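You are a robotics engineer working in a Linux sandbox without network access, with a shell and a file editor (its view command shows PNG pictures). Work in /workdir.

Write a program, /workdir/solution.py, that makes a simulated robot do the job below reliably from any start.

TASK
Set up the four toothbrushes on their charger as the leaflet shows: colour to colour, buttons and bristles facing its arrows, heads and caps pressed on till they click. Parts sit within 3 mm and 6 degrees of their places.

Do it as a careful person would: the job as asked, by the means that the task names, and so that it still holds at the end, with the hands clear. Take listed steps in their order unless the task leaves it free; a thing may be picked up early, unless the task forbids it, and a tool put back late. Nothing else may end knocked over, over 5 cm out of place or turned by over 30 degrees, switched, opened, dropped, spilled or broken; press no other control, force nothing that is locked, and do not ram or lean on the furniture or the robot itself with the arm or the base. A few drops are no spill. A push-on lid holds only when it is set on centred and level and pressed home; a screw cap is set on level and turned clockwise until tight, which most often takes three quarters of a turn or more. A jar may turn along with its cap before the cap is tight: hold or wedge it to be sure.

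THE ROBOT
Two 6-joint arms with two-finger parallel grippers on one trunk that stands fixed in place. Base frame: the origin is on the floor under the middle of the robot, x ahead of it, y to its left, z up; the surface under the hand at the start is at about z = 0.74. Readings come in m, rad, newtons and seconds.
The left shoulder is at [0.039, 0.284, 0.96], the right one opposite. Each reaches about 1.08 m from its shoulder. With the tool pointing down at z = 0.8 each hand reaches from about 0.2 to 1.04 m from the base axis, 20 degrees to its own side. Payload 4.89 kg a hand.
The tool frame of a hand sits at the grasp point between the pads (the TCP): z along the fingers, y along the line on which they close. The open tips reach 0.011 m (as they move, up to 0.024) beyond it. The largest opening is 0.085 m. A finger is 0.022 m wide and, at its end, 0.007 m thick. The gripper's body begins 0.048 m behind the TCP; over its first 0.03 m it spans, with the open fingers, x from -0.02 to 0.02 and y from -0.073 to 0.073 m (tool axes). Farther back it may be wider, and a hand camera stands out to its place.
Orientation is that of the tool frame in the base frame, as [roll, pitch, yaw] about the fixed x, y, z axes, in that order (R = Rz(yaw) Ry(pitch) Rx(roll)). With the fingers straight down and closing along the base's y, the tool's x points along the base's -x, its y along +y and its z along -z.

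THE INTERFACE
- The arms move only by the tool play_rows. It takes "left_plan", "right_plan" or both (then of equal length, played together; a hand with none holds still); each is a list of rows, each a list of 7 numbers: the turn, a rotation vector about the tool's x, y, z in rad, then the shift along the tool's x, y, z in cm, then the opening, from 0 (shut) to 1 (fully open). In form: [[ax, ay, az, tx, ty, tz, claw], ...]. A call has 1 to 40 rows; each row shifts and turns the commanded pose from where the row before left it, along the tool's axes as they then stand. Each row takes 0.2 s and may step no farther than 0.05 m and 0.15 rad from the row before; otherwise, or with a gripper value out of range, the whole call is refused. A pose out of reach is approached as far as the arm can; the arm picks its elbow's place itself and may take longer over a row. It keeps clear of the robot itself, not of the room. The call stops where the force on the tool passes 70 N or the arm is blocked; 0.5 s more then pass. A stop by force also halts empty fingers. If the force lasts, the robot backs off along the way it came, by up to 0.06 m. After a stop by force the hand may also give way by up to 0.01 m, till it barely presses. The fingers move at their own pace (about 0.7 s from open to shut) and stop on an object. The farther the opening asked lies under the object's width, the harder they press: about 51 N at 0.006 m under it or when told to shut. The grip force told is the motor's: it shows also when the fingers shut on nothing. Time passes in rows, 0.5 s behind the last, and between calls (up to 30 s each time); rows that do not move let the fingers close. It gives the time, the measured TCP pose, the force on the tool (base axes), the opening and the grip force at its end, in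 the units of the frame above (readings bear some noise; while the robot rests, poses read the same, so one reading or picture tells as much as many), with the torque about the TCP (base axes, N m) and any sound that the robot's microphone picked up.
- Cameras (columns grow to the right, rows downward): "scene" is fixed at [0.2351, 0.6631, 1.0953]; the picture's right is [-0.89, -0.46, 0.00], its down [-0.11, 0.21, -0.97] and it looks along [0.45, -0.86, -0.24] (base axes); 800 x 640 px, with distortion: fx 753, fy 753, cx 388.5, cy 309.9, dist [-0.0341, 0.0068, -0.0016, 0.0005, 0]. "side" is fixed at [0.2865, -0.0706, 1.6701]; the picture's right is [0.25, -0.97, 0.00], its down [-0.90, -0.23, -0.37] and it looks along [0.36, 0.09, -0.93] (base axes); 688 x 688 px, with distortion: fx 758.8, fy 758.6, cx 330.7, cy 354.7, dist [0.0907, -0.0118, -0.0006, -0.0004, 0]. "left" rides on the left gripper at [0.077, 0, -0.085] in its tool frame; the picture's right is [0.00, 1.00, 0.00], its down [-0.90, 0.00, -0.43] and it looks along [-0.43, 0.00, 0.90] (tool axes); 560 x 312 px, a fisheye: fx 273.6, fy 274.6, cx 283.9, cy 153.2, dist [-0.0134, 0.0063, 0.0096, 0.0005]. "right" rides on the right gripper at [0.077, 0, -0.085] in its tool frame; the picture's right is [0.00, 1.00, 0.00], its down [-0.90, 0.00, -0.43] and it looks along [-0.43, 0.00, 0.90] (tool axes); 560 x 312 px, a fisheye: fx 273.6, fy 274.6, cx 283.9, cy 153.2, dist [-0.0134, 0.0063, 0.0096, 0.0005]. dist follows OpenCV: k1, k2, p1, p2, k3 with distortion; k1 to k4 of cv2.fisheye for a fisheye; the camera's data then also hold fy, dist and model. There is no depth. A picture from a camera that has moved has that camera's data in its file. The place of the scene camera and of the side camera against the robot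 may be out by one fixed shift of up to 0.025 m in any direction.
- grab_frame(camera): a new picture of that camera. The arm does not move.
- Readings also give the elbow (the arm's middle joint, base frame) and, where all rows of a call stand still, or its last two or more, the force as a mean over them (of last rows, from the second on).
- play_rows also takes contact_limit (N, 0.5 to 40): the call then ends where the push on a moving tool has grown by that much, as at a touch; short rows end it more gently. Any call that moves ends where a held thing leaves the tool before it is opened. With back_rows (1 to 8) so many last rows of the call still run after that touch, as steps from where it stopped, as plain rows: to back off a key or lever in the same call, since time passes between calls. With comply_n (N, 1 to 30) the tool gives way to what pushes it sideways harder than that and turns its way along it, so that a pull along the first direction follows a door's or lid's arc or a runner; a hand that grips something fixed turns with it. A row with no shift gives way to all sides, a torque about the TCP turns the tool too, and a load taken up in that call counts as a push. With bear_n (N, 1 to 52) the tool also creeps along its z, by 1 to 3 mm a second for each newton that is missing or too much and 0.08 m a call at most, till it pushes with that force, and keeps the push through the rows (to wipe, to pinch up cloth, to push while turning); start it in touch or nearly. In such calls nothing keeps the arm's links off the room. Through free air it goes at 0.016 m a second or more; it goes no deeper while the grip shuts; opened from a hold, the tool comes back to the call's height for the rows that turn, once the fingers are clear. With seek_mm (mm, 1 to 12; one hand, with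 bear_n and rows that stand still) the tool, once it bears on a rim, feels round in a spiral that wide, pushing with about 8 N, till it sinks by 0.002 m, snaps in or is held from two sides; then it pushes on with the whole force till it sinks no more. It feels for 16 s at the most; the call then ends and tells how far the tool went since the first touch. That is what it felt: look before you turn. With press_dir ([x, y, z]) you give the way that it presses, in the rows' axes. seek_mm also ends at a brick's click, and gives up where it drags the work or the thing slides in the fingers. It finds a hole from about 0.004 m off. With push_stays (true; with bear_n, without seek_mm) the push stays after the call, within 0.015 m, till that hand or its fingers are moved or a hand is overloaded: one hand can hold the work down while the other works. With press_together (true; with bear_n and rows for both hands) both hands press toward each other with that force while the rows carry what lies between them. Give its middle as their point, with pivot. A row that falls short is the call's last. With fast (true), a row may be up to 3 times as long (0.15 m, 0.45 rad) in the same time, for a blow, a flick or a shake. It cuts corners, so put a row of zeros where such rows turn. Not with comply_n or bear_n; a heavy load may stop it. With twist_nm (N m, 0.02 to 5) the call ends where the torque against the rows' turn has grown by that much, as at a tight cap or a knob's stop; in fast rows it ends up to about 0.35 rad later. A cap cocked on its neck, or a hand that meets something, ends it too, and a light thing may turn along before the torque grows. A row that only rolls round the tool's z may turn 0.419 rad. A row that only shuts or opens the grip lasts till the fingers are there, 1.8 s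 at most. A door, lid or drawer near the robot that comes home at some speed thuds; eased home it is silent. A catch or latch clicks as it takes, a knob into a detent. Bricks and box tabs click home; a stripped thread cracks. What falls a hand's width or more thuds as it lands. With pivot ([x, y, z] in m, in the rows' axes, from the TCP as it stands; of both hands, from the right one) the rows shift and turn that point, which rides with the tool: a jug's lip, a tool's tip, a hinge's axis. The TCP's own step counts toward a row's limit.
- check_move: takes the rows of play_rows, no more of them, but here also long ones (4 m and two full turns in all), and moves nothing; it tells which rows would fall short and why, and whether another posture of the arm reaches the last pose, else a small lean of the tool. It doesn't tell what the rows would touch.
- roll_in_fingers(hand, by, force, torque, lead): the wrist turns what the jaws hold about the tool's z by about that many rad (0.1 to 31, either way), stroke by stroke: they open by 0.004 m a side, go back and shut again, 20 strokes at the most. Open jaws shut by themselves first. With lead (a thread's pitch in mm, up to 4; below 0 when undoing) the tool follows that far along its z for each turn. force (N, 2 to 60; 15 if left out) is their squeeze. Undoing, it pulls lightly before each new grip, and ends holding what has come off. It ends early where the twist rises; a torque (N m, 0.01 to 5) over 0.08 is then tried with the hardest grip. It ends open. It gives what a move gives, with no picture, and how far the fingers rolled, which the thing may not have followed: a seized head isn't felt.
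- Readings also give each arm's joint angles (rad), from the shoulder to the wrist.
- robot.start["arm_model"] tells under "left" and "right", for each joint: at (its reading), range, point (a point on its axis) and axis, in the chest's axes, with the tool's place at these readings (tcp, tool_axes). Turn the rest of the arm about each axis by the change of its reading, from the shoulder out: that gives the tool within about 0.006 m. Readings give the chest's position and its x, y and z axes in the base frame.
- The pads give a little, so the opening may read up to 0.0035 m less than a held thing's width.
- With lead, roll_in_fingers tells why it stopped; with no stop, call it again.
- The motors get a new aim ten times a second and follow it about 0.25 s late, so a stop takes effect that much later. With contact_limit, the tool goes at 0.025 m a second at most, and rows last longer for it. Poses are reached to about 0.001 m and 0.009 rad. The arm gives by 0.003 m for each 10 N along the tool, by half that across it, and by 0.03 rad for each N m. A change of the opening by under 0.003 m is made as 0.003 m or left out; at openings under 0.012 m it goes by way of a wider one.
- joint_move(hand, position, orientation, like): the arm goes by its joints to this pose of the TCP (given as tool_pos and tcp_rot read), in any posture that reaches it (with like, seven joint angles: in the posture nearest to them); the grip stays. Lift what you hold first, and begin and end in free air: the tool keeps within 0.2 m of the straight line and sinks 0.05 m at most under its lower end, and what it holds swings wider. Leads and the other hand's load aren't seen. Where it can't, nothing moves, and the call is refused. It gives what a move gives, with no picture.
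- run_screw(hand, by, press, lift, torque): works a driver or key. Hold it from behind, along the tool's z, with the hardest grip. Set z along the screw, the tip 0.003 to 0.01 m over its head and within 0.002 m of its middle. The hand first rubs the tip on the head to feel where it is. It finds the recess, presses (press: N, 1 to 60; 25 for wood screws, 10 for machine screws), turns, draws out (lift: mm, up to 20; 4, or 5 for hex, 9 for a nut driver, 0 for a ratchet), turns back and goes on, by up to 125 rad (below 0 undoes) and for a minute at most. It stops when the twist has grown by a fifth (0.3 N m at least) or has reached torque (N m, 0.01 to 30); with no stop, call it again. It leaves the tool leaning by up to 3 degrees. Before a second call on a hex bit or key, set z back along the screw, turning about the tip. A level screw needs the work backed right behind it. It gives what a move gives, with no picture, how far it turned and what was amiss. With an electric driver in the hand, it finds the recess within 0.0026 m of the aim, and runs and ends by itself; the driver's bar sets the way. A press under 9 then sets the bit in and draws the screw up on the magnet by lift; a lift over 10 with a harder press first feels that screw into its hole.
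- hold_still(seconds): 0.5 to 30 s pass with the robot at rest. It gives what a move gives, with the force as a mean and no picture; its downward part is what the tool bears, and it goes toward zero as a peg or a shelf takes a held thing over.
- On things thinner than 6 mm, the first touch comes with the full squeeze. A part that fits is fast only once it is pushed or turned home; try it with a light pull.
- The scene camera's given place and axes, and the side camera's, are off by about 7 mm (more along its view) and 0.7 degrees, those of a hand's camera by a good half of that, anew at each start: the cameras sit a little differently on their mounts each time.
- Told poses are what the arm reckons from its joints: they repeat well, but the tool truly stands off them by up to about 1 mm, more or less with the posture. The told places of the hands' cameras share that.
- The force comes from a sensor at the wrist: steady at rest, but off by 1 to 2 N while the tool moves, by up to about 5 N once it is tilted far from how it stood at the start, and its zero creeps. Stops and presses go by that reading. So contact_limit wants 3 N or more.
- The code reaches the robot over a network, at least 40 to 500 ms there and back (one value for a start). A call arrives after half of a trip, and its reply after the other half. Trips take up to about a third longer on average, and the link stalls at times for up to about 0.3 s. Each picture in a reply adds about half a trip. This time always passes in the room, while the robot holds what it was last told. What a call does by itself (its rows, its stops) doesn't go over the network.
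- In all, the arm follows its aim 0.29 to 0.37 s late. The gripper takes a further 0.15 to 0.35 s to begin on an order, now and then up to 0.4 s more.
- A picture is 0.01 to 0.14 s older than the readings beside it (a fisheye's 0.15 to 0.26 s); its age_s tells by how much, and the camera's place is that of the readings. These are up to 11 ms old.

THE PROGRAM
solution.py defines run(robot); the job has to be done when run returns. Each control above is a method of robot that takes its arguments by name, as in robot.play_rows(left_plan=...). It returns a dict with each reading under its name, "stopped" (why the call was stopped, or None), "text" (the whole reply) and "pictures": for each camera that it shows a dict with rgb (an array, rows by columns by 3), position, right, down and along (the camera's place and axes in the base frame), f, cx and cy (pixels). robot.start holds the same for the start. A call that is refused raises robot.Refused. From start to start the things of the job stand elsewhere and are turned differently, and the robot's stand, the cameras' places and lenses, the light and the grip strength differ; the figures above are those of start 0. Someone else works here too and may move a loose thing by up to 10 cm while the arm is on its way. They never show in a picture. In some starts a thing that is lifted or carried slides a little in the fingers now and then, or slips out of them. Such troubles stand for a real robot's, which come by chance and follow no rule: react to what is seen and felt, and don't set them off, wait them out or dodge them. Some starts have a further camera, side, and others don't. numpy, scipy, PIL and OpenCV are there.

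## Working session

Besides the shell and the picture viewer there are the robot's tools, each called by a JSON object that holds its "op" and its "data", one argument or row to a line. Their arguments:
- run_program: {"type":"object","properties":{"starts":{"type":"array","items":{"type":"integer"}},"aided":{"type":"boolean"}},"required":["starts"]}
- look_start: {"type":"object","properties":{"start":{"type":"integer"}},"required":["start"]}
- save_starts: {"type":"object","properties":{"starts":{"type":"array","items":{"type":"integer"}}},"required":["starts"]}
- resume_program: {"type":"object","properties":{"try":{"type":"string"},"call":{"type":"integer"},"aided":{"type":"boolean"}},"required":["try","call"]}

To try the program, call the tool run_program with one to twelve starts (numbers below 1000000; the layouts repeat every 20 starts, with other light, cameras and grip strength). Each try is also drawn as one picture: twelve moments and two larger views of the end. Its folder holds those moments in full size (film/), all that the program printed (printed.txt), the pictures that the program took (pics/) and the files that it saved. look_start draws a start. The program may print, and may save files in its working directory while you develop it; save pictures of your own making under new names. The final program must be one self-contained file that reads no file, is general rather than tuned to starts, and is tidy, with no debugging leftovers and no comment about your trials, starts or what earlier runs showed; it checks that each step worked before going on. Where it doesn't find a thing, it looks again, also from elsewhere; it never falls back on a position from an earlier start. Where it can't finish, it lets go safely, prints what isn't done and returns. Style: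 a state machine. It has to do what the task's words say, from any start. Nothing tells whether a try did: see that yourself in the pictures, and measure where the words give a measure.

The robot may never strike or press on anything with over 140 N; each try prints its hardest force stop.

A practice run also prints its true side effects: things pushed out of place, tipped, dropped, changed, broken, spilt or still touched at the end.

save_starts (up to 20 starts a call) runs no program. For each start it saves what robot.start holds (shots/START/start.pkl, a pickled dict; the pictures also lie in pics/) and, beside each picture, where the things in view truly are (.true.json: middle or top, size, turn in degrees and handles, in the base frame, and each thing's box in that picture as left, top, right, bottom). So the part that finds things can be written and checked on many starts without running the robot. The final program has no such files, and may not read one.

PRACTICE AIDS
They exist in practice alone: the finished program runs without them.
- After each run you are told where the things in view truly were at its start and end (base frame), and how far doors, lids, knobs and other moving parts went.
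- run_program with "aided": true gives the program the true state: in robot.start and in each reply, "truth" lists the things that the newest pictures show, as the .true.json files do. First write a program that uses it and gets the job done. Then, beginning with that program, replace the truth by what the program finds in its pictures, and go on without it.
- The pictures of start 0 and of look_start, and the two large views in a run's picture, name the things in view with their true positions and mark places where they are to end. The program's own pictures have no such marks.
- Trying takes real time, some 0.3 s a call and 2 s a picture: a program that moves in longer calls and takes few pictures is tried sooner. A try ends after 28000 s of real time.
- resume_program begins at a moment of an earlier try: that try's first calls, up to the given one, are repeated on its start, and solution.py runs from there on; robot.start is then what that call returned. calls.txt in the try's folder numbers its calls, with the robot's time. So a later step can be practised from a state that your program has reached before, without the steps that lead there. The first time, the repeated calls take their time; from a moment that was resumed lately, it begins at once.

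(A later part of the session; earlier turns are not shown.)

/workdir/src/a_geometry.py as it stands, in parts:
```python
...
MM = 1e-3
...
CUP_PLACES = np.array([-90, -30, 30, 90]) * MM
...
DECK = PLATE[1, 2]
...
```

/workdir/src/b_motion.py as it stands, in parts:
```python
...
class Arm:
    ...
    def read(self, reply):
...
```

```bash
cd /workdir && cat src/b_motion.py
```

```text
# ------------------------------------------------------------------ the arms

FULL_OPEN = 0.085


def fingertip(width):
    """How far the fingertips reach beyond the TCP at this opening."""
    return 0.0245 - 0.057 + np.sqrt(0.057 ** 2 - (width / 2 - 0.0057) ** 2)


def hand_boxes(width):
    """The hand as boxes (low and high corner, tool frame), and the room each wants."""
    inner, tip = width / 2, fingertip(width)
    finger = [([-0.011, inner, tip - 0.038], [0.011, inner + 0.007, tip], 0),
              ([-0.008, inner, tip - 0.038], [0.008, inner + 0.014, tip - 0.006], 0),
              ([-0.02, inner, -0.048], [0.02, min(inner + 0.038, 0.075), tip - 0.034], 0.002)]
    mirrored = [([a[0], -b[1], a[2]], [b[0], -a[1], b[2]], room) for a, b, room in finger]
    body = [([-0.02, -0.073, -0.09], [0.02, 0.073, -0.046], 0.003),
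            ([-0.04, -0.04, -0.16], [0.04, 0.04, -0.085], 0.004),
            ([0.03, -0.014, -0.12], [0.1, 0.014, -0.072], 0.006),
            ([-0.062, -0.025, -0.118], [-0.03, 0.025, -0.072], 0.006)]
    return tuple(np.array(column) for column in zip(*finger, *mirrored, *body))


def hand_points(width):
    """Balls (x, y, z, radius) on the corners, edges and faces of the hand's boxes."""
    low, high, room = hand_boxes(width)
    share = lattice(*[[0, 0.5, 1]] * 3)
    points = low[:, None] + share * (high - low)[:, None]
    return np.c_[points.reshape(-1, 3), np.repeat(room, len(share))]


HAND_BALLS = np.array([[0, 0.035, 0, 0.032], [0, -0.035, 0, 0.032], [0, 0, 0, 0.03],
                       [0, 0.042, -0.03, 0.038], [0, -0.042, -0.03, 0.038],
                       [0, 0.042, -0.07, 0.038], [0, -0.042, -0.07, 0.038],
                       [0, 0, -0.11, 0.05], [0.082, 0, -0.09, 0.024], [-0.045, 0, -0.095, 0.035]])


def placed(t, balls):
    """Balls (x, y, z, radius) carried by the pose(s) t."""
    centres = carry(t, balls[:, :3])
    return np.concatenate([centres, np.broadcast_to(balls[:, 3:], centres.shape[:-1] + (1,))], -1)


def downward(place, turn=0.0, lean=0.0):
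    """A tool pose with the fingers down; unturned, its camera is on the robot's side."""
    return pose(rot(turn * Z) @ rot(-lean * Y) @ np.diag([-1.0, 1, -1]), place)


class Linkage:
    """Closed-form kinematics of one arm in its elbow-up posture.

    The six angles are: heading of the arm's plane, lean of the upper arm, bend
    of the elbow, and the tool's pitch in that plane, swing out of it, and roll.
    """

    def __init__(self, model, chest):
        point = np.array(model["point"]) + chest
        across = np.array(model["axis"][1])
        self.base = point[0]
        self.side = np.sign(self.base[1])
        self.upper = norm(np.cross(point[3] - point[0], across))
        self.fore = norm(np.cross(point[4] - point[3], across))
        self.offset = (point[6] - point[0]) @ across
        self.wrist = abs((point[6] - point[5]) @ model["axis"][5])
        self.hand = abs((model["tcp"] + chest - point[5]) @ model["axis"][6])

    def angles(self, t):
        """The angles for the tool pose(s) t, and whether the arm can take them."""
        z = t[..., :3, 2]
        centre = t[..., :3, 3] - self.hand * z - self.base
        reach = np.maximum(norm(centre[..., :2]), 0.15)
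        plane = np.arctan2(centre[..., 1], centre[..., 0]) - np.arcsin(self.offset / reach)
        out, across = heading(plane), heading(plane + np.pi / 2)
        link = unit(np.cross(z, across))
        end = centre - self.wrist * link
        span = np.hypot(dot(end, out), end[..., 2])
        bend = np.arccos(np.clip((span ** 2 - self.upper ** 2 - self.fore ** 2)
                                 / (2 * self.upper * self.fore), -1, 1))
        lean = (np.arctan2(dot(end, out), end[..., 2])
                - np.arctan2(self.fore * np.sin(bend), self.upper + self.fore * np.cos(bend)))
        pitch = np.arctan2(-link[..., 2], dot(link, out))
        swing = np.arcsin(np.clip(dot(z, across), -1, 1))
        roll = angle_about(z, -link, t[..., :3, 0])
        fold = lean + bend - pitch
        able = ((bend > 0.3) & (bend < 2.55) & (lean > -0.9) & (reach > 0.2) & (abs(plane) < 1.5)
                & (abs(swing) < 1.1) & (abs(roll) < 2.95) & (fold > -0.2) & (fold < 3.9))
        return np.stack([plane, lean, bend, pitch, swing, roll], -1), able

    def chain(self, q):
        """Elbow, end of the forearm, the plane's normal, the wrist link and the tool pose."""
        plane, lean, bend, pitch, swing, roll = (q[..., i, None] for i in range(6))
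        out, across = heading(plane[..., 0]), heading(plane[..., 0] + np.pi / 2)
        elbow = self.base + self.upper * (np.sin(lean) * out + np.cos(lean) * Z)
        end = elbow + self.fore * (np.sin(lean + bend) * out + np.cos(lean + bend) * Z)
        link = np.cos(pitch) * out - np.sin(pitch) * Z
        z = np.sin(swing) * across + np.cos(swing) * np.cross(across, link)
        x = -np.cos(roll) * link - np.sin(roll) * np.cross(z, link)
        origin = end + self.offset * across + self.wrist * link + self.hand * z
        return elbow, end, across, link, frame(z, x, origin)

    def tool(self, q):
        return self.chain(q)[-1]

    def balls(self, q):
        """The arm's links, without the hand, as balls."""
        elbow, end, across, link, tool = self.chain(q)
        inward = self.offset * across
        centre = along(tool, -self.hand)
        links = [(self.base + inward, elbow + inward, 0.062, 7),
                 (elbow + 1.1 * inward, elbow, 0.07, 3),
                 (elbow, end, 0.048, 9),
                 (end, end + inward, 0.052, 3),
                 (end + inward - 0.02 * link, centre, 0.05, 3),
                 (along(tool, -self.hand - 0.02), along(tool, -0.16), 0.048, 3)]
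        centres = [a + s * (b - a) for a, b, _, n in links for s in np.linspace(0, 1, n)]
        radii = [r for _, _, r, n in links for _ in range(n)]
        centres = np.stack(centres, -2)
        return np.concatenate([centres, np.broadcast_to(radii, centres.shape[:-1])[..., None]], -1)


class Arm:
    """One arm with its gripper and camera. `aim` mirrors the robot's commanded pose."""

    def __init__(self, robot, name):
        self.robot, self.name = robot, name
        self.linkage = Linkage(robot.start["arm_model"][name], np.array(robot.start["chest position"]))
        self.side = self.linkage.side
        self.rest = downward([0.33, 0.3 * self.side, 1.1])
        self.mount_error = np.eye(4)
        self.palette = None
        self.held = None
        self.in_hand = None
        self.read(robot.start)
        self.aim = self.tool
        self.opening = min(self.width, FULL_OPEN)

    def read(self, reply):
        rotation = Rotation.from_euler("xyz", reply[self.name + "_tcp_rot"]).as_matrix()
        self.tool = pose(rotation, reply[self.name + "_tool_pos"])
        self.width = reply[self.name + "_gripper_width"]
        self.force = np.array(reply[self.name + "_ft_force"])
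        self.heard = str(reply.get("heard", ""))
        if self.held:
            self.held.pose = self.tool @ self.in_hand

    def play(self, poses, **options):
        """Go through the poses, one a row. Returns why the robot stopped, if it did."""
        for first in range(0, len(poses), 40):
            chunk = np.array([self.aim, *poses[first:first + 40]])
            steps = inv(chunk[:-1]) @ chunk[1:]
            rows = np.c_[rotvec(steps[:, :3, :3]), 100 * steps[:, :3, 3],
                         np.full(len(steps), self.opening / FULL_OPEN)]
            try:
                reply = self.robot.play_rows(**{self.name + "_plan": rows.round(7).tolist()}, **options)
            except self.robot.Refused as refusal:
                raise Setback(f"a move was refused: {refusal}") from refusal
            self.read(reply)
            stopped = reply["stopped"] or ("out of reach" if "out of reach" in reply["text"] else None)
            self.aim = self.tool if stopped else chunk[-1]
            if stopped:
                return stopped
        return None

    def follow(self, legs, step=0.045):
        """Move through free air along finely sampled legs, easing in and out of each."""
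        poses = []
        for leg in legs:
            distance, angle = gap(leg[:-1], leg[1:])
            effort = np.r_[0, np.cumsum(np.maximum(distance / step, angle / 0.135) + 1e-9)]
            speeds = np.r_[0.3, 0.7, np.ones(max(int(np.ceil(effort[-1] - 1.8)), 0)), 0.6, 0.2]
            if effort[-1] < 0.5:
                speeds = np.ones(2)
            marks = np.interp(np.cumsum(speeds) / speeds.sum() * effort[-1], effort, np.arange(len(leg)))
            for mark in marks:
                i = min(int(mark), len(leg) - 2)
                poses.append(between(leg[i], leg[i + 1], mark - i))
        stopped = self.play(poses + poses[-1:])
        if stopped:
            raise Setback(f"the {self.name} arm stopped on its way: {stopped}")
        self.aim = between(self.aim, self.tool, 1.0 if gap(self.aim, self.tool)[0] > 0.003 else 0.25)

    def glide(self, goal, step=0.045):
        self.follow([between(self.aim, goal, np.linspace(0, 1, 5))], step)

    def feel(self, goal, limit, step=0.003):
        """Move straight toward the goal; True if a push of `limit` newtons ended the move."""
        distance, angle = gap(self.aim, goal)
        count = int(np.ceil(max(distance / step, angle / 0.05, 1)))
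        stopped = self.play(between(self.aim, goal, np.arange(1, count + 1) / count), contact_limit=limit)
        if stopped and "force" not in stopped:
            raise Setback(f"the {self.name} arm stopped on its way: {stopped}")
        return bool(stopped)

    def grip(self, opening):
        if abs(opening - self.opening) > 1e-4:
            self.opening = opening
            self.play([self.aim] * 2)


# ------------------------------------------------------- clearances and ways

class World:
    """Where everything is believed to be, and how to move among it."""

    def __init__(self, arms):
        self.arms = arms
        self.table = 0.74
        self.board = None
        self.leaflet = None
        self.walls = (-0.53, 0.53)
        self.pegs = []
        self.charger = Charger()
        self.parts = {(shape, colour): Part(shape, colour)
                      for shape in (HANDLE, HEAD, CAP) for colour in COLOURS}
        self.random = np.random.default_rng(0)

    def other(self, arm):
        return self.arms[self.arms[0] is arm]

    def off_board(self, points):
        """How far points (n, 3) lie beside the board; negative over it."""
        if self.board is None:
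            return np.ones(len(points))
        return box_distance(local(self.board, points)[..., :2], *BOARD[:, :2])

    def ground(self, point):
        return self.table + BOARD[1, 2] * (self.off_board(point[None])[0] < 0)

    def obstacles(self, ignore=()):
        things = [self.charger, *self.parts.values()]
        balls = [placed(t.pose, t.balls) for t in things if t.pose is not None and t not in ignore]
        pegs = [np.r_[peg + height * Z, 0.002] for peg in self.pegs for height in (0.004, PEG_HEIGHT - 0.002)]
        return np.vstack(balls + pegs + [np.empty((0, 4))])

    def room_distance(self, points):
        """Distance of points from the table, board, leaflet, walls and the robot's trunk."""
        x, y, z = np.moveaxis(points, -1, 0)
        terms = [z - self.table, y - self.walls[0], self.walls[1] - y, np.maximum(x - 0.17, z - 1.03)]
        if self.board is not None:
            terms.append(box_distance(local(self.board, points), *BOARD))
        if self.leaflet is not None:
            x, y, z = np.moveaxis(local(self.leaflet, points), -1, 0)
            face = z * np.sin(LEAFLET_LEAN) - x * np.cos(LEAFLET_LEAN)
            terms += [np.maximum(face, np.maximum(abs(y) - LEAFLET_WIDTH / 2, z - LEAFLET_HEIGHT) - 0.01),
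                      0.17 - x]
        return np.min(terms, axis=0)

    def clearance(self, arm, q, width, load=None, ignore=()):
        """The least room round the arm at each row of angles; the load is balls in the tool frame."""
        tool, links = arm.linkage.tool(q), arm.linkage.balls(q)
        other = self.other(arm)
        beside = np.vstack([other.linkage.balls(other.linkage.angles(other.aim)[0]),
                            placed(other.aim, HAND_BALLS)]) + [0, 0, 0, 0.015]
        balls = np.vstack([self.obstacles((arm.held, *ignore)), beside])
        low, high, room = hand_boxes(width)
        centres = local(tool, balls[:, :3])
        rows, near = np.nonzero(norm(centres + 0.07 * Z) - balls[:, 3] < 0.16)
        least = np.full(len(q), 0.04)
        np.minimum.at(least, rows,
                      (box_distance(centres[rows, near, None], low, high) - room).min(-1) - balls[near, 3])
        outer = [placed(tool, hand_points(width)), links[:, -12:]]
        pairs = [(links, beside), (links[:, -12:], balls[balls[:, 3] > 0])]
        if load is not None:
            outer.append(placed(tool, load))
            pairs.append((outer[-1], balls))
        for own, others in pairs:
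            a, b = own[..., :3], others[:, :3]
            squares = dot(a, a)[..., None] + dot(b, b) - 2 * a @ b.T
            apart = np.sqrt(np.maximum(squares, 0)) - own[..., 3:] - others[:, 3]
            least = np.minimum(least, apart.min((1, 2)))
        outer = np.concatenate(outer, 1)
        return np.minimum(least, (self.room_distance(outer[..., :3]) - outer[..., 3]).min(1))

    def room_at(self, arm, tools, width, load=None, ignore=()):
        """Clearance at each tool pose; -1 where the arm cannot take it."""
        q, able = arm.linkage.angles(tools)
        room = np.full(len(tools), -1.0)
        index = np.flatnonzero(able)
        for first in range(0, len(index), 100):
            some = index[first:first + 100]
            room[some] = self.clearance(arm, q[some], width, load, ignore)
        return room

    def way(self, arm, goal):
        """Legs of tool poses that lead clear of everything to the goal, or None."""
        load = placed(arm.in_hand, arm.held.balls) if arm.held else None
        ends = np.array([arm.aim, goal])
        (start, finish), able = arm.linkage.angles(ends)
        if not able[1]:
            return None
        tight = self.clearance(arm, np.array([start, finish]), arm.width, load)

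        def leg(a, b):
            count = 3 + int(np.max(abs(b - a) * [80, 80, 60, 40, 40, 15]))
            q = a + np.linspace(0, 1, count)[:, None] * (b - a)
            tools = arm.linkage.tool(q)
            away = norm(tools[:, None, :3, 3] - ends[:, :3, 3])
            wanted = np.minimum((tight - 0.002 + 0.04 * away).min(1), 0.015)
            for rows in (slice(count // 8, None, 5), slice(None)):
                if np.any(self.clearance(arm, q[rows], arm.width, load) < wanted[rows]):
                    return None
            return tools

        def raised(tool, height, aside=0.0):
            tool = shift(max(height - tool[2, 3], 0) * Z + aside) @ tool
            inward = unit((arm.linkage.base - tool[:3, 3]) * [1, 1, 0])
            q, able = arm.linkage.angles(shift(np.outer(np.arange(0, 0.3, 0.02), inward)) @ tool)
            return q[np.argmax(able)] if able.any() else None

        def detours():
            yield []
            lowest = ends[:, 2, 3].min()
            for height in lowest + np.array([0.03, 0.07, 0.12, 0.17, 0.23, 0.3]):
                first, last = raised(arm.aim, height), raised(goal, height)
                yield from ([last], [first], [first, last])
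            for _ in range(60):
                height = lowest + self.random.uniform(0, 0.3)
                yield [raised(end, height, self.random.normal(0, 0.06, 3) * [1, 1, 0]) for end in ends]

        for stops in detours():
            if any(q is None for q in stops):
                continue
            stops = [start, *(q for q in stops if min(norm(q - start), norm(q - finish)) > 1e-3), finish]
            legs = list(itertools.takewhile(lambda tools: tools is not None, map(leg, stops, stops[1:])))
            if len(legs) == len(stops) - 1:
                return legs
        return None

    def travel(self, arm, goal):
        """Take the arm to the goal, sending the other one home if it is in the way."""
        if max(gap(arm.aim, goal)) < 0.004:
            return
        legs = self.way(arm, goal)
        other = self.other(arm)
        if legs is None and goal is not arm.rest and not other.held:
            self.travel(other, other.rest)
            legs = self.way(arm, goal)
        if legs is None:
            raise Setback(f"no clear way for the {arm.name} arm")
        arm.follow(legs, 0.035 if arm.held else 0.045)
```

```bash
cd /workdir && cat src/c_view.py src/d_find.py
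```

```text
# ------------------------------------------------------------------ pictures

CAMERA = frame([-0.43, 0, 0.903], Y, [0.077, 0, -0.085])
# Hue, the spread it may have, and the least saturation, once the picture is white-balanced.
HUES = {"blue": (218, 28, 0.3), "orange": (23, 13, None), "green": (127, 40, 0.22), "pink": (342, 19, 0.22)}


def ramp(value, low, high):
    return np.clip((value - low) / (high - low), 0, 1)


def aimed(target, distance, azimuth, slant, roll=0.0):
    """Tool pose(s) whose camera looks at the target from this side, `slant` off the vertical."""
    slant = np.asarray(slant)[..., None]
    sight = -np.sin(slant) * heading(azimuth) - np.cos(slant) * Z
    camera = frame(sight, heading(azimuth - np.pi / 2), target - np.asarray(distance)[..., None] * sight)
    return camera @ spin(roll) @ pose(rot(-4 * DEG * X)) @ inv(CAMERA)


def ray_box(origin, rays, low, high):
    """How far along each ray it enters each box, in ray lengths; infinite where it misses."""
    rays = np.where(abs(rays) < 1e-9, 1e-9, rays)[..., None, :]
    a, b = (low - origin) / rays, (high - origin) / rays
    enter, leave = np.minimum(a, b).max(-1), np.maximum(a, b).min(-1)
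    return np.where((enter < leave) & (enter > 0), enter, np.inf)


def behind_balls(eye, points, balls):
    """Which points (n, 3) the balls hide from the eye."""
    rays, centres = points - eye, balls[:, :3] - eye
    depth = unit(rays) @ centres.T
    hit = dot(centres, centres) - depth ** 2 < balls[:, 3] ** 2
    return np.any(hit & (depth > 0) & (depth < norm(rays)[:, None]), 1)


def behind_hand(eye, points, tool, width):
    low, high, _ = hand_boxes(width)
    eye = local(tool, eye[None])[0]
    return ray_box(eye, local(tool, points) - eye, low - 0.0008, high + 0.0008).min(-1) < 1


class Palette:
    """White balance of one camera, and how saturated the wooden table looks to it."""

    def __init__(self, views):
        pixels = np.vstack([cv2.blur(view.raw, (3, 3))[:view.size[1] * 3 // 5:3, ::3].reshape(-1, 3)
                            for view in views]).astype(np.float32)
        _, saturation, value = cv2.cvtColor(pixels[None], cv2.COLOR_RGB2HSV)[0].T
        grey = pixels[(saturation < 0.3) & (value > 60) & (value < 240)]
        self.white = np.median(grey / grey.mean(1, keepdims=True), 0)
        hue, saturation, _ = cv2.cvtColor(pixels[None] / self.white, cv2.COLOR_RGB2HSV)[0].T
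        self.wood = np.median(saturation[(abs(hue - 28) < 18) & (saturation > 0.25)])


class View:
    """One picture of a hand's fisheye camera, with where both hands stood."""

    def __init__(self, picture, arm, hands):
        self.arm, self.hands = arm, hands
        self.raw = np.ascontiguousarray(picture["rgb"], np.uint8)
        self.size = np.array(self.raw.shape[1::-1])
        self.focal = np.array([picture["f"], picture["fy"]])
        self.centre = np.array([picture["cx"], picture["cy"]])
        self.bend = np.r_[np.array(picture["dist"])[::-1], 1]
        self.told = frame(picture["along"], picture["right"], picture["position"])
        self.offset = np.eye(4)
        self.layers = {}

    @property
    def camera(self):
        return self.told @ self.arm.mount_error @ self.offset

    @property
    def eye(self):
        return self.camera[:3, 3]

    def project(self, points):
        camera = self.camera
        ray = (points - camera[:3, 3]) @ camera[:3, :3]
        sideways = norm(ray[..., :2]) + 1e-12
        angle = np.minimum(np.arctan2(sideways, ray[..., 2]), 1.5)
        scale = angle * np.polyval(self.bend, angle * angle) / sideways
        return ray[..., :2] * scale[..., None] * self.focal + self.centre

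    def layer(self, name):
        """The balanced picture ("rgb"), or how surely each pixel shows a colour, wood or open view."""
        if not self.layers:
            rgb = self.raw.astype(np.float32) / self.arm.palette.white
            hue, saturation, value = cv2.split(cv2.cvtColor(cv2.GaussianBlur(rgb, (0, 0), 0.7), cv2.COLOR_RGB2HSV))

            def like(middle, spread, least):
                return (ramp(abs((hue - middle + 180) % 360 - 180), spread + 4, spread - 4)
                        * ramp(saturation, least - 0.04, least + 0.04) * ramp(saturation * value, 6, 11))

            self.layers = {colour: like(middle, spread, least or self.arm.palette.wood + 0.11)
                           for colour, (middle, spread, least) in HUES.items()}
            self.layers.update(rgb=rgb, value=value, open=self.open_view(),
                               wood=like(28, 14, 0.2) * (1 - self.layers["orange"]))
        return self.layers[name]

    def open_view(self):
        mask = np.zeros(self.size[::-1], np.uint8)
        cv2.circle(mask, tuple(self.centre.astype(int).tolist()), int(self.focal[0]), 1, -1)
        for tool, width in self.hands:
            corners = carry(tool, hand_points(width)[:, :3]).reshape(-1, 27, 3)
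            for box, ahead in zip(corners, unit(corners - self.eye) @ self.camera[:3, 2]):
                if ahead.min() > 0.05:
                    cv2.fillConvexPoly(mask, cv2.convexHull(self.project(box).round().astype(np.int32)), 0)
        return mask.astype(np.float32)

    def sample(self, name, pixels):
        layer = self.layer(name)
        flat = pixels.reshape(-1, 2).astype(np.float32)
        sheet = np.pad(flat, ((0, 256 - len(flat) % 256), (0, 0))).reshape(-1, 256, 2)
        values = cv2.remap(layer, sheet, None, cv2.INTER_LINEAR)
        return values.reshape((-1,) + layer.shape[2:])[:len(flat)].reshape(pixels.shape[:-1] + layer.shape[2:])

    def at(self, name, points):
        return self.sample(name, self.project(points))

    def sees(self, points, blockers):
        pixels = self.project(points)
        seen = np.all((pixels > 4) & (pixels < self.size - 5), -1) & (norm(pixels - self.centre) < self.focal[0])
        for tool, width in self.hands:
            seen &= ~behind_hand(self.eye, points, tool, width)
        return seen & ~behind_balls(self.eye, points, blockers)

    def find_edges(self, colour, pixels, normals, reach):
        """Where along each normal the colour ends, in pixels; NaN where it doesn't."""
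        steps = np.arange(-reach - 3, reach + 3.1, 0.5)
        line = pixels[:, None] + steps[:, None] * normals[:, None]
        rgb = self.sample("rgb", line)
        rows = np.arange(len(pixels))
        if colour == "white":
            amount = rgb.min(-1)
            member = amount / np.maximum(amount.max(1, keepdims=True), 80)
        else:
            member = self.sample(colour, line)
        drop = (member[:, :-12] + member[:, 2:-10] + member[:, 4:-8]
                - member[:, 8:-4] - member[:, 10:-2] - member[:, 12:]) / 3
        best = np.argmax(drop * (1 - 0.25 * (steps[6:-6] / reach) ** 2), 1)
        if colour != "white":
            # Only the share of the colour that the background lacks counts, so shadows don't.
            outside = unit(rgb[rows, best + 12] + 15)
            inside = rgb[rows, best]
            amount = dot(rgb, (inside - dot(inside, outside)[:, None] * outside)[:, None])
        slope = -ndimage.gaussian_filter1d(amount, 1.2, axis=1, order=1, mode="nearest")
        window = best[:, None] + np.arange(2, 11)
        weight = slope[rows[:, None], window]
        weight = np.maximum(weight - 0.4 * weight.max(1, keepdims=True), 1e-9)
        return np.where(drop[rows, best] > 0.35, dot(weight, steps[window]) / weight.sum(1), np.nan)


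# --------------------------------------------------- fitting models to edges

ARROW = np.array([[27, -6, 16], [38, 0, 16], [27, 6, 16]]) * MM
BUTTON_HEIGHT, BUTTON_RADIUS, BUTTON_FACE = 80 * MM, 5.5 * MM, 15.5 * MM
STRIPE_HEIGHTS, STRIPE_HALF, STRIPE_FACE = np.linspace(44, 62, 7) * MM, 1.5 * MM, 14.4 * MM


def silhouette(shape, eye):
    """Points on the edge of the coloured body as seen from the eye, with tangents and outward vectors."""
    profile = shape.profile[shape.profile[:, 0] <= shape.coloured]
    slopes = np.diff(profile[:, 1]) / np.diff(profile[:, 0])
    found = []
    for (low, radius), (high, _), slope in zip(profile, profile[1:], slopes):
        cosine = (radius + slope * (eye[2] - low)) / norm(eye[:2])
        for sign in (-1, 1) if abs(cosine) < 1 else ():
            out = heading(np.arctan2(eye[1], eye[0]) + sign * np.arccos(cosine))
            rise = np.arange(0.001, high - low, 0.002)[:, None]
            points = (low + rise) * Z + (radius + slope * rise) * out
            found.append(np.stack(np.broadcast_arrays(points, Z + slope * out, out - slope * Z)))
    out = circle(1, 0, 2 * int(shape.radius / 0.0007))
    normals = [-Z + 0 * out, *(unit(out - slope * Z) for slope in slopes), Z + 0 * out]
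    for (height, radius), below, above in zip(profile, normals, normals[1:]):
        points = radius * out + height * Z
        shows = [dot(normal, eye - points) for normal in (below, above)]
        if height == shape.coloured < shape.length:
            keep, outward = shows[0] > 0.1 * norm(eye), above
        else:
            keep = shows[0] * shows[1] < 0
            outward = unit(abs(shows[1])[:, None] * below + abs(shows[0])[:, None] * above)
        found.append(np.stack([points, np.cross(Z, out), outward])[:, keep])
    return np.concatenate(found, 1)


def button_edges(eye):
    """Like silhouette, for the white button and stripe that stand proud of a handle's front."""
    out = np.vstack([circle(1, 0, 16)[:, [2, 0, 1]], np.repeat([Y, -Y], len(STRIPE_HEIGHTS), 0)])
    points = np.vstack([BUTTON_RADIUS * out[:16] + BUTTON_HEIGHT * Z + BUTTON_FACE * X,
                        STRIPE_HALF * out[16:] + np.outer(np.tile(STRIPE_HEIGHTS, 2), Z) + STRIPE_FACE * X])
    wall_shows = dot(out, eye - points) > 0
    points[wall_shows, 0] = np.sqrt(HANDLE.radius ** 2 - points[wall_shows, 1] ** 2)
    facing = dot(unit(points * [1, 1, 0]), unit((eye - points) * [1, 1, 0])) > 0.5
    return np.stack([points, np.cross(X, out), -out])[:, facing]


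def model_edges(thing, eye, marks):
    """Lists (colour, edges) for a part or the charger, in its own frame."""
    if isinstance(thing, Charger):
        sides = np.roll(ARROW, -1, 0) - ARROW
        arrow = np.concatenate([np.stack([ARROW + share * sides, unit(sides), unit(np.cross(sides, Z))])
                                for share in np.linspace(0.25, 0.75, 5)], 1)
        moves = [np.array([y * Y, 0 * Y, 0 * Y])[:, None] for y in CUP_PLACES]
        cups = [(colour, silhouette(CUP, eye - move[0, 0]) + move) for colour, move in zip(thing.order, moves)]
        return cups + [("white", np.concatenate([arrow + move for move in moves], 1))] * marks
    edges = silhouette(thing.shape, eye)
    if thing.shape is HEAD:
        brush = np.c_[np.outer([0.054, 0.06, 0.066], Z), np.full(3, 0.009)]
        edges = edges[:, ~behind_balls(eye, edges[0], brush) & (edges[0, :, 2] < 0.044)]
    if thing.shape is HANDLE and marks:
        edges = np.concatenate([edges, button_edges(eye)], 1)
    return [(thing.colour, edges)]


class Guess:
    """A pose under refinement, and how far it may stray from where it began.

    `stray` gives three distances and three angles, along and about the axes of
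    the frame `about` (the pose itself if left out).
    """

    def __init__(self, thing, start, stray=(0.02, 0.02, 0.02, 0.3, 0.3, 0.3), about=None, marks=False):
        self.thing, self.pose, self.start, self.marks = thing, start, start, marks
        self.stray = np.array(stray)
        self.about = start if about is None else about
        self.support = []

    def strain(self, t):
        moved = inv(self.about) @ t @ inv(self.start) @ self.about
        return np.r_[moved[:3, 3], rotvec(moved[:3, :3])] / self.stray

    @property
    def match(self):
        """The share of its expected edges that the pictures bear out."""
        found, expected = np.sum(self.support, 0)
        return found / max(expected, 20)

    @property
    def matches(self):
        """The same for each picture; NaN for one that hardly shows the thing."""
        return np.array([found / expected if expected >= 12 else np.nan for found, expected in self.support])


def nudge(step):
    return pose(rot(step[3:]), step[:3])


def edge_errors(guess, view, blockers, reach):
    """For each model edge in sight: its point, its miss in pixels, and the pixels per metre it moves."""
    found = []
    for colour, edges in model_edges(guess.thing, local(guess.pose, view.eye[None])[0], guess.marks):
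        points, tangents, outward = edges @ guess.pose[:3, :3].T
        points = points + guess.pose[:3, 3]
        seen = view.sees(points, blockers)
        points, tangents, outward = points[seen], tangents[seen], outward[seen]
        pixels = view.project(points)
        rate = (view.project(points[:, None] + 1e-5 * np.eye(3)) - pixels[:, None]) / 1e-5
        normals = unit(np.einsum("nk,nkj->nj", tangents, rate))[:, ::-1] * [1, -1]
        normals *= np.sign(np.einsum("nk,nkj,nj->n", outward, rate, normals))[:, None]
        miss = view.find_edges(colour, pixels, normals, reach) if seen.any() else np.empty(0)
        found.append(np.c_[points, miss, np.einsum("nkj,nj->nk", rate, normals)])
    found = np.vstack(found)
    return found[:, :3], found[:, 3], found[:, 4:]


def fit(guesses, views, blockers=np.empty((0, 4)), reaches=(6, 4, 3, 2, 2), loose=(), camera_stray=None):
    """Refine the guesses by their edges. The cameras of the `loose` views may shift, all alike."""
    camera = Guess(None, np.eye(4), camera_stray or (1,) * 6)
    unknowns = [*guesses, camera]
    for reach in reaches:
        normal, right = np.zeros((6 * len(unknowns),) * 2), np.zeros(6 * len(unknowns))
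        for i, guess in enumerate(unknowns):
            strain = guess.strain(guess.pose)
            rows = np.array([guess.strain(guess.pose @ nudge(step)) - strain for step in 1e-6 * np.eye(6)]).T / 1e-6
            normal[6 * i:6 * i + 6, 6 * i:6 * i + 6] += rows.T @ rows
            right[6 * i:6 * i + 6] -= rows.T @ strain
        for i, guess in enumerate(guesses):
            guess.support = []
            for view in views:
                points, miss, rate = edge_errors(guess, view, blockers, reach)
                guess.support.append((np.sum(abs(miss) < 1.2), len(miss)))
                good = np.isfinite(miss)
                points, miss, rate = points[good], miss[good], rate[good]
                rows = np.zeros((len(miss), len(right)))
                for j, t, sign in [(i, guess.pose, 1)] + [(len(guesses), view.camera, -1)] * (view in loose):
                    turned = sign * rate @ t[:3, :3]
                    rows[:, 6 * j:6 * j + 6] = np.c_[turned, np.cross(local(t, points), turned)]
                weight = 1 / (1 + (miss / (0.35 * reach)) ** 2)
                normal += rows.T @ (weight[:, None] * rows)
                right += rows.T @ (weight * miss)
        for guess, step in zip(unknowns, np.linalg.solve(normal, right).reshape(-1, 6)):
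            guess.pose = guess.pose @ nudge(step)
        for view in loose:
            view.offset = camera.pose


def calibrate(arm, views, charger):
    """Learn how the arm's camera truly sits on its mount. Returns the fit of the charger."""
    guess = Guess(charger, charger.pose, marks=True)
    fit([guess], views, reaches=(14, 14, 10, 8, 6, 4, 3, 2, 2, 2), loose=views,
        camera_stray=(0.004,) * 3 + (0.01,) * 3)
    arm.mount_error = arm.mount_error @ views[0].offset
    for view in views:
        view.offset = np.eye(4)
    return guess


# ------------------------------------------------------------ finding things

CELL = 0.003
MAP_X, MAP_Y = np.arange(0.15, 1.2, CELL), np.arange(-0.85, 0.85, CELL)


def plan_view(views, height, names):
    """Maps of a level plane: for each layer, its mean over the views that show each cell, and their count."""
    points = lattice(MAP_X, MAP_Y, [height]).reshape(len(MAP_X), len(MAP_Y), 3).astype(np.float32)
    sums, count = dict.fromkeys(names, 0), 0
    for view in views:
        pixels = view.project(points)
        shown = view.sample("open", pixels)
        count = count + shown
        for name in names:
            sums[name] = sums[name] + shown * view.sample(name, pixels)
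    return {name: total / np.maximum(count, 1) for name, total in sums.items()}, count


def on_map(chart, points):
    cells = (points[..., :2] - [MAP_X[0], MAP_Y[0]]) / CELL
    return ndimage.map_coordinates(chart, np.moveaxis(cells, -1, 0), order=1)


def peaks(chart, height, blur, least):
    """The places of a map's local maxima, highest first."""
    chart = ndimage.gaussian_filter(chart, blur / CELL)
    i, j = np.nonzero((chart == ndimage.maximum_filter(chart, 9)) & (chart > least))
    order = np.argsort(-chart[i, j])[:12]
    return np.c_[MAP_X[i], MAP_Y[j], np.full(len(i), height)][order]


def find_charger(views, table):
    """Four cups of the four colours in a row; the arrows tell its front. Returns a Charger or None."""
    height = table + RIM
    charts, count = plan_view(views, height, COLOURS)
    charts = {colour: chart * (count > 1.5) for colour, chart in charts.items()}
    spots = {colour: peaks(charts[colour], height, 0.01, 0.25) for colour in COLOURS}
    smooth = {colour: ndimage.gaussian_filter(charts[colour], 0.01 / CELL) for colour in COLOURS}
    best, found = 0.2, None
    for order in itertools.permutations(COLOURS):
        for first, last in itertools.product(spots[order[0]], spots[order[-1]]):
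            if abs(norm(last - first) - np.ptp(CUP_PLACES)) < 0.02:
                middle, row = (first + last) / 2, unit(last - first)
                score = min(on_map(smooth[c], (middle + y * row)[None])[0] for c, y in zip(order, CUP_PLACES))
                if score > best:
                    best, found = score, Charger()
                    found.order, found.pose = order, frame(Z, np.cross(row, Z), middle - (RIM - 0.005) * Z)
    if found is None:
        return None
    turned = Charger()
    turned.order, turned.pose = found.order[::-1], found.pose @ spin(np.pi)

    def agreement(charger):
        guesses = [Guess(charger, charger.pose, marks=True) for _ in views]
        for guess, view in zip(guesses, views):
            fit([guess], [view], reaches=(10, 6, 3, 2))
        return sum(guess.support[0][0] for guess in guesses)

    return max(found, turned, key=agreement)
```

```bash
cd /workdir && cat dev.py sheet.py t1.py collect.py fake.py tr.py
```

```text
import glob,pickle,time,sys
for f in sorted(glob.glob('/workdir/src/[a-y]_*.py')): exec(compile(open(f).read(),f,'exec'))
from sheet import sheet,up
np.set_printoptions(suppress=True,linewidth=200)
S12=[0,1,2,4,6,8,12,13,14,15,16,18]
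class FA:
    def __init__(s,n): s.name=n;s.mount_error=np.eye(4)
def nm(t): return t.replace(' handle',' toothbrush handle').replace(' head',' brush head').replace(' cap',' brush cap')
def data(s,cal=True):
    L=pickle.load(open(f'/workdir/runs/006_start{s}/log.pkl','rb'));A={n:FA(n) for n in('left','right')};V=[]
    for l in L:
        v=View(l['pic'],A[l['arm']],[(l['tool'],l['width'])]);v.tag=l['tag'];v.truth=l['truth'];V.append(v)
    for a in A.values(): a.palette=Palette([v for v in V if v.arm is a and v.tag=='survey'])
    if cal:
        M=pickle.load(open('/workdir/cal.pkl','rb'))
        for n,a in A.items(): a.mount_error=M[s,n][0];a.chg=M[s,n][1]
    return A,V
def draw(v,guesses,f=4,box=None):
    im=up(v.raw,f);P=[]
    for g in guesses:
        pts,miss,_=edge_errors(g,v,np.empty((0,4)),2)
        for p,m in zip(v.project(pts),miss):
            cv2.circle(im,tuple(((p+.5)*f-.5).round().astype(int).tolist()),1,(0,255,255) if abs(m)<1.2 else (255,0,0),-1);P.append(p)
    if box and P:
        c=(np.min(P,0)+np.max(P,0))/2*f;im=cv2.getRectSubPix(im,box,tuple(map(float,c)))
    return im
import sys,pickle,cv2,numpy as np
def sheet(ims,cols,fn='/workdir/pics/a.png'):
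    h=max(i.shape[0] for i in ims);w=max(i.shape[1] for i in ims)
    rows=(len(ims)+cols-1)//cols
    S=np.zeros((rows*h,cols*w,3),np.uint8)
    for k,i in enumerate(ims): S[k//cols*h:k//cols*h+i.shape[0],k%cols*w:k%cols*w+i.shape[1]]=i
    cv2.imwrite(fn,S[...,::-1])
def up(i,f): return cv2.resize(i,None,fx=f,fy=f,interpolation=cv2.INTER_CUBIC)
from dev import *
M={}
for s in S12:
    A,V=data(s,False);t=time.time();sv=[v for v in V if v.tag=='survey']
    c=find_charger(sv,0.74);T=V[0].truth['family charger'];t1=time.time()-t
    for n,a in A.items():
        vs=[v for v in V if v.arm is a and v.tag in('survey','calib')]
        g=calibrate(a,vs,c);M[s,n]=(a.mount_error,g.pose)
        f=g.pose[:3,0]
        print(s,n[0],c.order[0],'mount',(a.mount_error[:3,3]*1e3).round(1),(rotvec(a.mount_error[:3,:3])/DEG).round(2),'err',((carry(g.pose,np.array([[.006,0,.019]]))[0]-T['centre'])*1e3).round(1),round(wrap(np.arctan2(f[1],f[0])+(90-T['yaw'])*DEG)/DEG,1),'tilt',round(angle_between(g.pose[:3,2],Z)/DEG,1),T['tilt'],'m',round(g.match,2),np.nanmin(g.matches).round(2),round(t1,1),round(time.time()-t,1))
pickle.dump(M,open('cal.pkl','wb'))
sheet([draw(v,[g],4,(1400,500)) for v in vs[-5:-3]],1)

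import pickle, time
def run(robot):
    truth={};log=[]
    def upd(r):
        for t in r.get('truth') or []: truth[t['name']]=t
        return r
    upd(robot.start)
    arms=[Arm(robot,'left'),Arm(robot,'right')];w=World(arms)
    def snap(a,tag):
        r=upd(robot.grab_frame(camera=a.name))
        log.append(dict(arm=a.name,tag=tag,pic=r['pictures'][a.name],tool=a.tool,width=a.width,truth=dict(truth)))
    def best(a,tools):
        room=w.room_at(a,tools,a.width);ok=np.flatnonzero(room>0.015)
        return tools[ok[0]] if len(ok) else None
    t0=time.time()
    try:
        for a in arms: w.travel(a,a.rest)
        for a in arms:
            for x,y,z,t,l in ((.33,.3,1.1,0,0),(.55,.28,1.05,15,0),(.74,.26,1.03,-10,8),(.72,.05,1.03,0,8),(.55,.07,1.05,0,0),(.38,.07,1.05,0,-15)):
                w.travel(a,downward([x,y*a.side,z],t*a.side*DEG,l*DEG));snap(a,'survey')
            w.travel(a,a.rest)
        def P(n,dz):
            t=truth[n];return frame(Z,heading((t['yaw']-90)*DEG),np.array(t['centre'])-dz*Z)
        w.charger.pose=P('family charger',0.019)@shift([-0.006,0,0])
        for (s,c),p in w.parts.items():
            p.pose=P(c+(' toothbrush handle' if s is HANDLE else ' brush '+s.name),s.length/2)
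        if 'toothbrush board' in truth: w.board=P('toothbrush board',0.011)
        print(truth.get('toothbrush leaflet'))
        w.leaflet=shift([w.parts[HANDLE,'blue'].pose[0,3]+0.175,w.parts[HANDLE,'blue'].pose[1,3]-0.2,0.74])
        y=w.parts[HANDLE,'blue'].pose[1,3]-0.2;w.walls=(min(-0.53,y-0.55),max(0.53,y+0.55))
        for a in arms:
            C=along(w.charger.pose,0.03);f=w.charger.pose[:3,0];az=np.arctan2(f[1],f[0])
            if f[0]>0: az+=np.pi
            for daz,sl,ro in ((0,45,0),(0,10,0),(90,20,0),(180,15,0),(180,45,180)):
                L=lattice([0.2,0.24,0.28,0.32],[1,0.7],[0,20,-20,40,-40])
                T=best(a,aimed(C,L[:,0],az+(daz+L[:,2])*DEG,sl*L[:,1]*DEG,ro*DEG))
                if T is None: print('none',daz,sl);continue
                w.travel(a,T);snap(a,'calib')
            for s in ((HANDLE,CAP) if a.side>0 else (HEAD,CAP)):
                for c in COLOURS:
                    p=w.parts[s,c];C=along(p.pose,s.length*0.55)
                    if s is CAP and (C[1]>-0.05)!=(a.side>0): continue
                    for daz in (-40,40):
                        L=lattice([0.17,0.19,0.22,0.25,0.3],[40,25],[0,20,-20])
                        T=best(a,aimed(C,L[:,0],np.pi+(daz+L[:,2])*DEG,L[:,1]*DEG))
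                        if T is None: print('none',p.name);continue
                        w.travel(a,T);snap(a,p.name)
            w.travel(a,a.rest)
    finally:
        pickle.dump(log,open('log.pkl','wb'));print('real',time.time()-t0,'cpu',time.process_time())
"""A kinematic stand-in for the robot, to catch plain errors offline."""
import numpy as np
from scipy.spatial.transform import Rotation as Rot
from tr import load
class Fake:
    class Refused(Exception): pass
    def __init__(s,n):
        d,T=load(n);s.start=dict(d,truth=list(T.values()));s.n=0;s.rows=0
        s.P={h:[Rot.from_euler('xyz',d[h+'_tcp_rot']).as_matrix(),np.array(d[h+'_tool_pos'])] for h in('left','right')};s.st=dict(s.start)
    def play_rows(s,**k):
        s.n+=1
        for h in s.P:
            for r in k.get(h+'_plan',[]):
                r=np.array(r);assert np.linalg.norm(r[:3])<=0.15 and np.linalg.norm(r[3:6])<=5,r
                R,p=s.P[h];s.P[h]=[R@Rot.from_rotvec(r[:3]).as_matrix(),p+R@r[3:6]/100];s.rows+=1
                s.st[h+'_gripper_width']=r[6]*0.085
            s.st[h+'_tcp_rot']=Rot.from_matrix(s.P[h][0]).as_euler('xyz');s.st[h+'_tool_pos']=s.P[h][1]
        return dict(s.st)
    def grab_frame(s,camera): return s.start
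import pickle, json, glob, numpy as np
def load(s):
    d=pickle.load(open(f'/workdir/shots/{s}/start.pkl','rb'))
    T={}
    for f in glob.glob(f'/workdir/shots/{s}/pics/*.true.json'):
        for t in json.load(open(f))['things']: T[t['name']]=t
    return d,T
if __name__=='__main__':
  for s in range(20):
    d,T=load(s)
    print('==',s,list(d['pictures']),d['left_tool_pos'],d['right_tool_pos'],d['chest position'],[ (k,v['rgb'].shape[:2],v['f'],v.get('model')) for k,v in d['pictures'].items()])
    for n,t in sorted(T.items(), key=lambda a:a[0].split()[-1]):
        print('   ',n,t['centre'],t['size'],t['yaw'],t['tilt'],t['foot_top_z'],{k:v for k,v in t.items() if k not in('name','centre','size','yaw','tilt','foot_top_z','box')} or '')
```

```bash
cd /workdir && python - <<'E'
import re
s=open('src/c_view.py').read()
s=s.replace("ARROW = np.array([[27, -6, 16], [38, 0, 16], [27, 6, 16]]) * MM","ARROW = np.array([[27, -6, 0], [38, 0, 0], [27, 6, 0]]) * MM")
s=s.replace("moves = [np.array([y * Y, 0 * Y, 0 * Y])[:, None] for y in CUP_PLACES]","moves = [np.array([y * Y + DECK * Z, 0 * Y, 0 * Y])[:, None] for y in CUP_PLACES]")
open('src/c_view.py','w').write(s)
E
python t1.py
```

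```text
0 l blue mount [1.1 6.7 1.6] [ 0.11  0.15 -0.74] err [-0.3 -0.8  0. ] -0.3 tilt 2.4 0 m 0.86 0.77 0.9 1.5
0 r blue mount [ 3.   2.1 12.6] [ 0.15 -0.03  0.17] err [ 0.3 -0.7  0.1] -0.4 tilt 1.6 0 m 0.83 0.72 0.9 2.0
1 l blue mount [1.5 4.1 0.2] [ 0.19 -0.34  0.05] err [ 0.8  0.  -0.5] 0.5 tilt 2.3 0 m 0.86 0.8 0.9 1.4
1 r blue mount [2.8 0.2 3.6] [-0.17 -0.17 -0.54] err [ 0.6  0.5 -0. ] 0.5 tilt 2.4 0 m 0.88 0.8 0.9 1.9
2 l blue mount [2.7 0.4 0.5] [-0.1  -0.1  -0.22] err [ 0.6 -0.3 -0.1] 0.1 tilt 8.0 5 m 0.87 0.74 0.9 1.5
2 r blue mount [-2.4  2.7 -2.4] [-0.2   0.53 -0.26] err [ 0.3 -0.2 -0.2] 0.2 tilt 6.3 5 m 0.85 0.7 0.9 2.1
4 l blue mount [-2.7  7.   4.3] [-0.22  0.55  0.03] err [-0.4 -0.4  0.1] -0.1 tilt 1.2 0 m 0.83 0.6 0.9 1.5
4 r blue mount [ 2.3  3.4 -7.6] [-0.22 -0.21 -0.33] err [ 0.7 -0.3  0.2] -0.0 tilt 3.0 0 m 0.88 0.8 0.9 2.0
6 l blue mount [-2.2  0.3  6.5] [-0.23  0.13 -0.22] err [ 1.1  0.5 -0.5] 0.5 tilt 5.8 5 m 0.86 0.78 0.9 1.5
6 r blue mount [0.7 2.3 1.5] [ 0.22  0.17 -0.5 ] err [ 1.1  1.1 -0.5] 0.6 tilt 6.9 5 m 0.86 0.75 0.9 2.1
8 l blue mount [-3.   5.1  0.1] [ 0.34  0.43 -0.31] err [ 0.2 -0.8 -0.3] 0.1 tilt 5.7 4 m 0.87 0.78 0.9 1.5
8 r blue mount [-0.2  4.  -3.3] [-0.19 -0.17 -0.35] err [ 0.  -0.7 -0.8] 0.1 tilt 4.5 4 m 0.85 0.73 0.9 2.1
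12 l blue mount [-3.   2.6  3.2] [ 0.19  0.27 -0.28] err [-0.   0.3 -0.3] 0.4 tilt 1.0 0 m 0.87 0.81 1.0 1.5
12 r blue mount [-3.2  0.2 -3.5] [-0.51  0.2  -0.26] err [-0.1  0.6 -0.2] 0.5 tilt 2.6 0 m 0.88 0.81 1.0 2.2
13 l blue mount [ 1.8 -3.6  1.7] [-0.3   0.25 -0.08] err [-0.5  0.3 -0.4] -0.2 tilt 3.4 5 m 0.87 0.79 1.0 1.8
13 r blue mount [-2.1  3.8 -3.5] [-0.04  0.2   0.  ] err [-0.7  0.  -0.4] -0.2 tilt 2.6 5 m 0.85 0.8 1.0 2.4
14 l blue mount [ 1.6 -0.9 -6.2] [-0.12  0.54  0.05] err [ 0.1  1.2 -0.2] 0.1 tilt 1.8 0 m 0.84 0.7 0.9 1.4
14 r blue mount [-3.1  1.3 -3.2] [-0.09  0.09 -0.05] err [ 0.7  0.5 -0.1] 0.1 tilt 2.5 0 m 0.85 0.73 0.9 2.0
15 l blue mount [-3.3  3.1  0. ] [0.05 0.24 0.25] err [-0.9 -0.5  0.3] 0.3 tilt 3.3 0 m 0.86 0.76 1.0 1.6
15 r blue mount [ 0.7  1.  -2.6] [-0.04  0.07 -0.22] err [-0.9 -0.3  0.6] 0.1 tilt 3.3 0 m 0.85 0.8 1.0 2.3
16 l blue mount [-2.1  1.6  0.6] [-0.11  0.24  0.2 ] err [ 0.3  0.6 -0.1] 0.2 tilt 1.7 0 m 0.86 0.77 1.0 1.6
16 r blue mount [2.9 3.9 7.5] [ 0.03  0.04 -0.05] err [-0.   1.1  0.4] 0.2 tilt 2.4 0 m 0.88 0.79 1.0 2.2
18 l blue mount [0.2 2.8 8.2] [-0.09 -0.   -0.16] err [ 0.2  0.7 -0.3] 0.0 tilt 4.8 4 m 0.85 0.75 1.0 1.6
18 r blue mount [-0.1  2.7  7.4] [-0.01 -0.16 -0.14] err [ 0.1  0.6 -0.2] 0.1 tilt 6.1 4 m 0.87 0.78 1.0 2.2
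```

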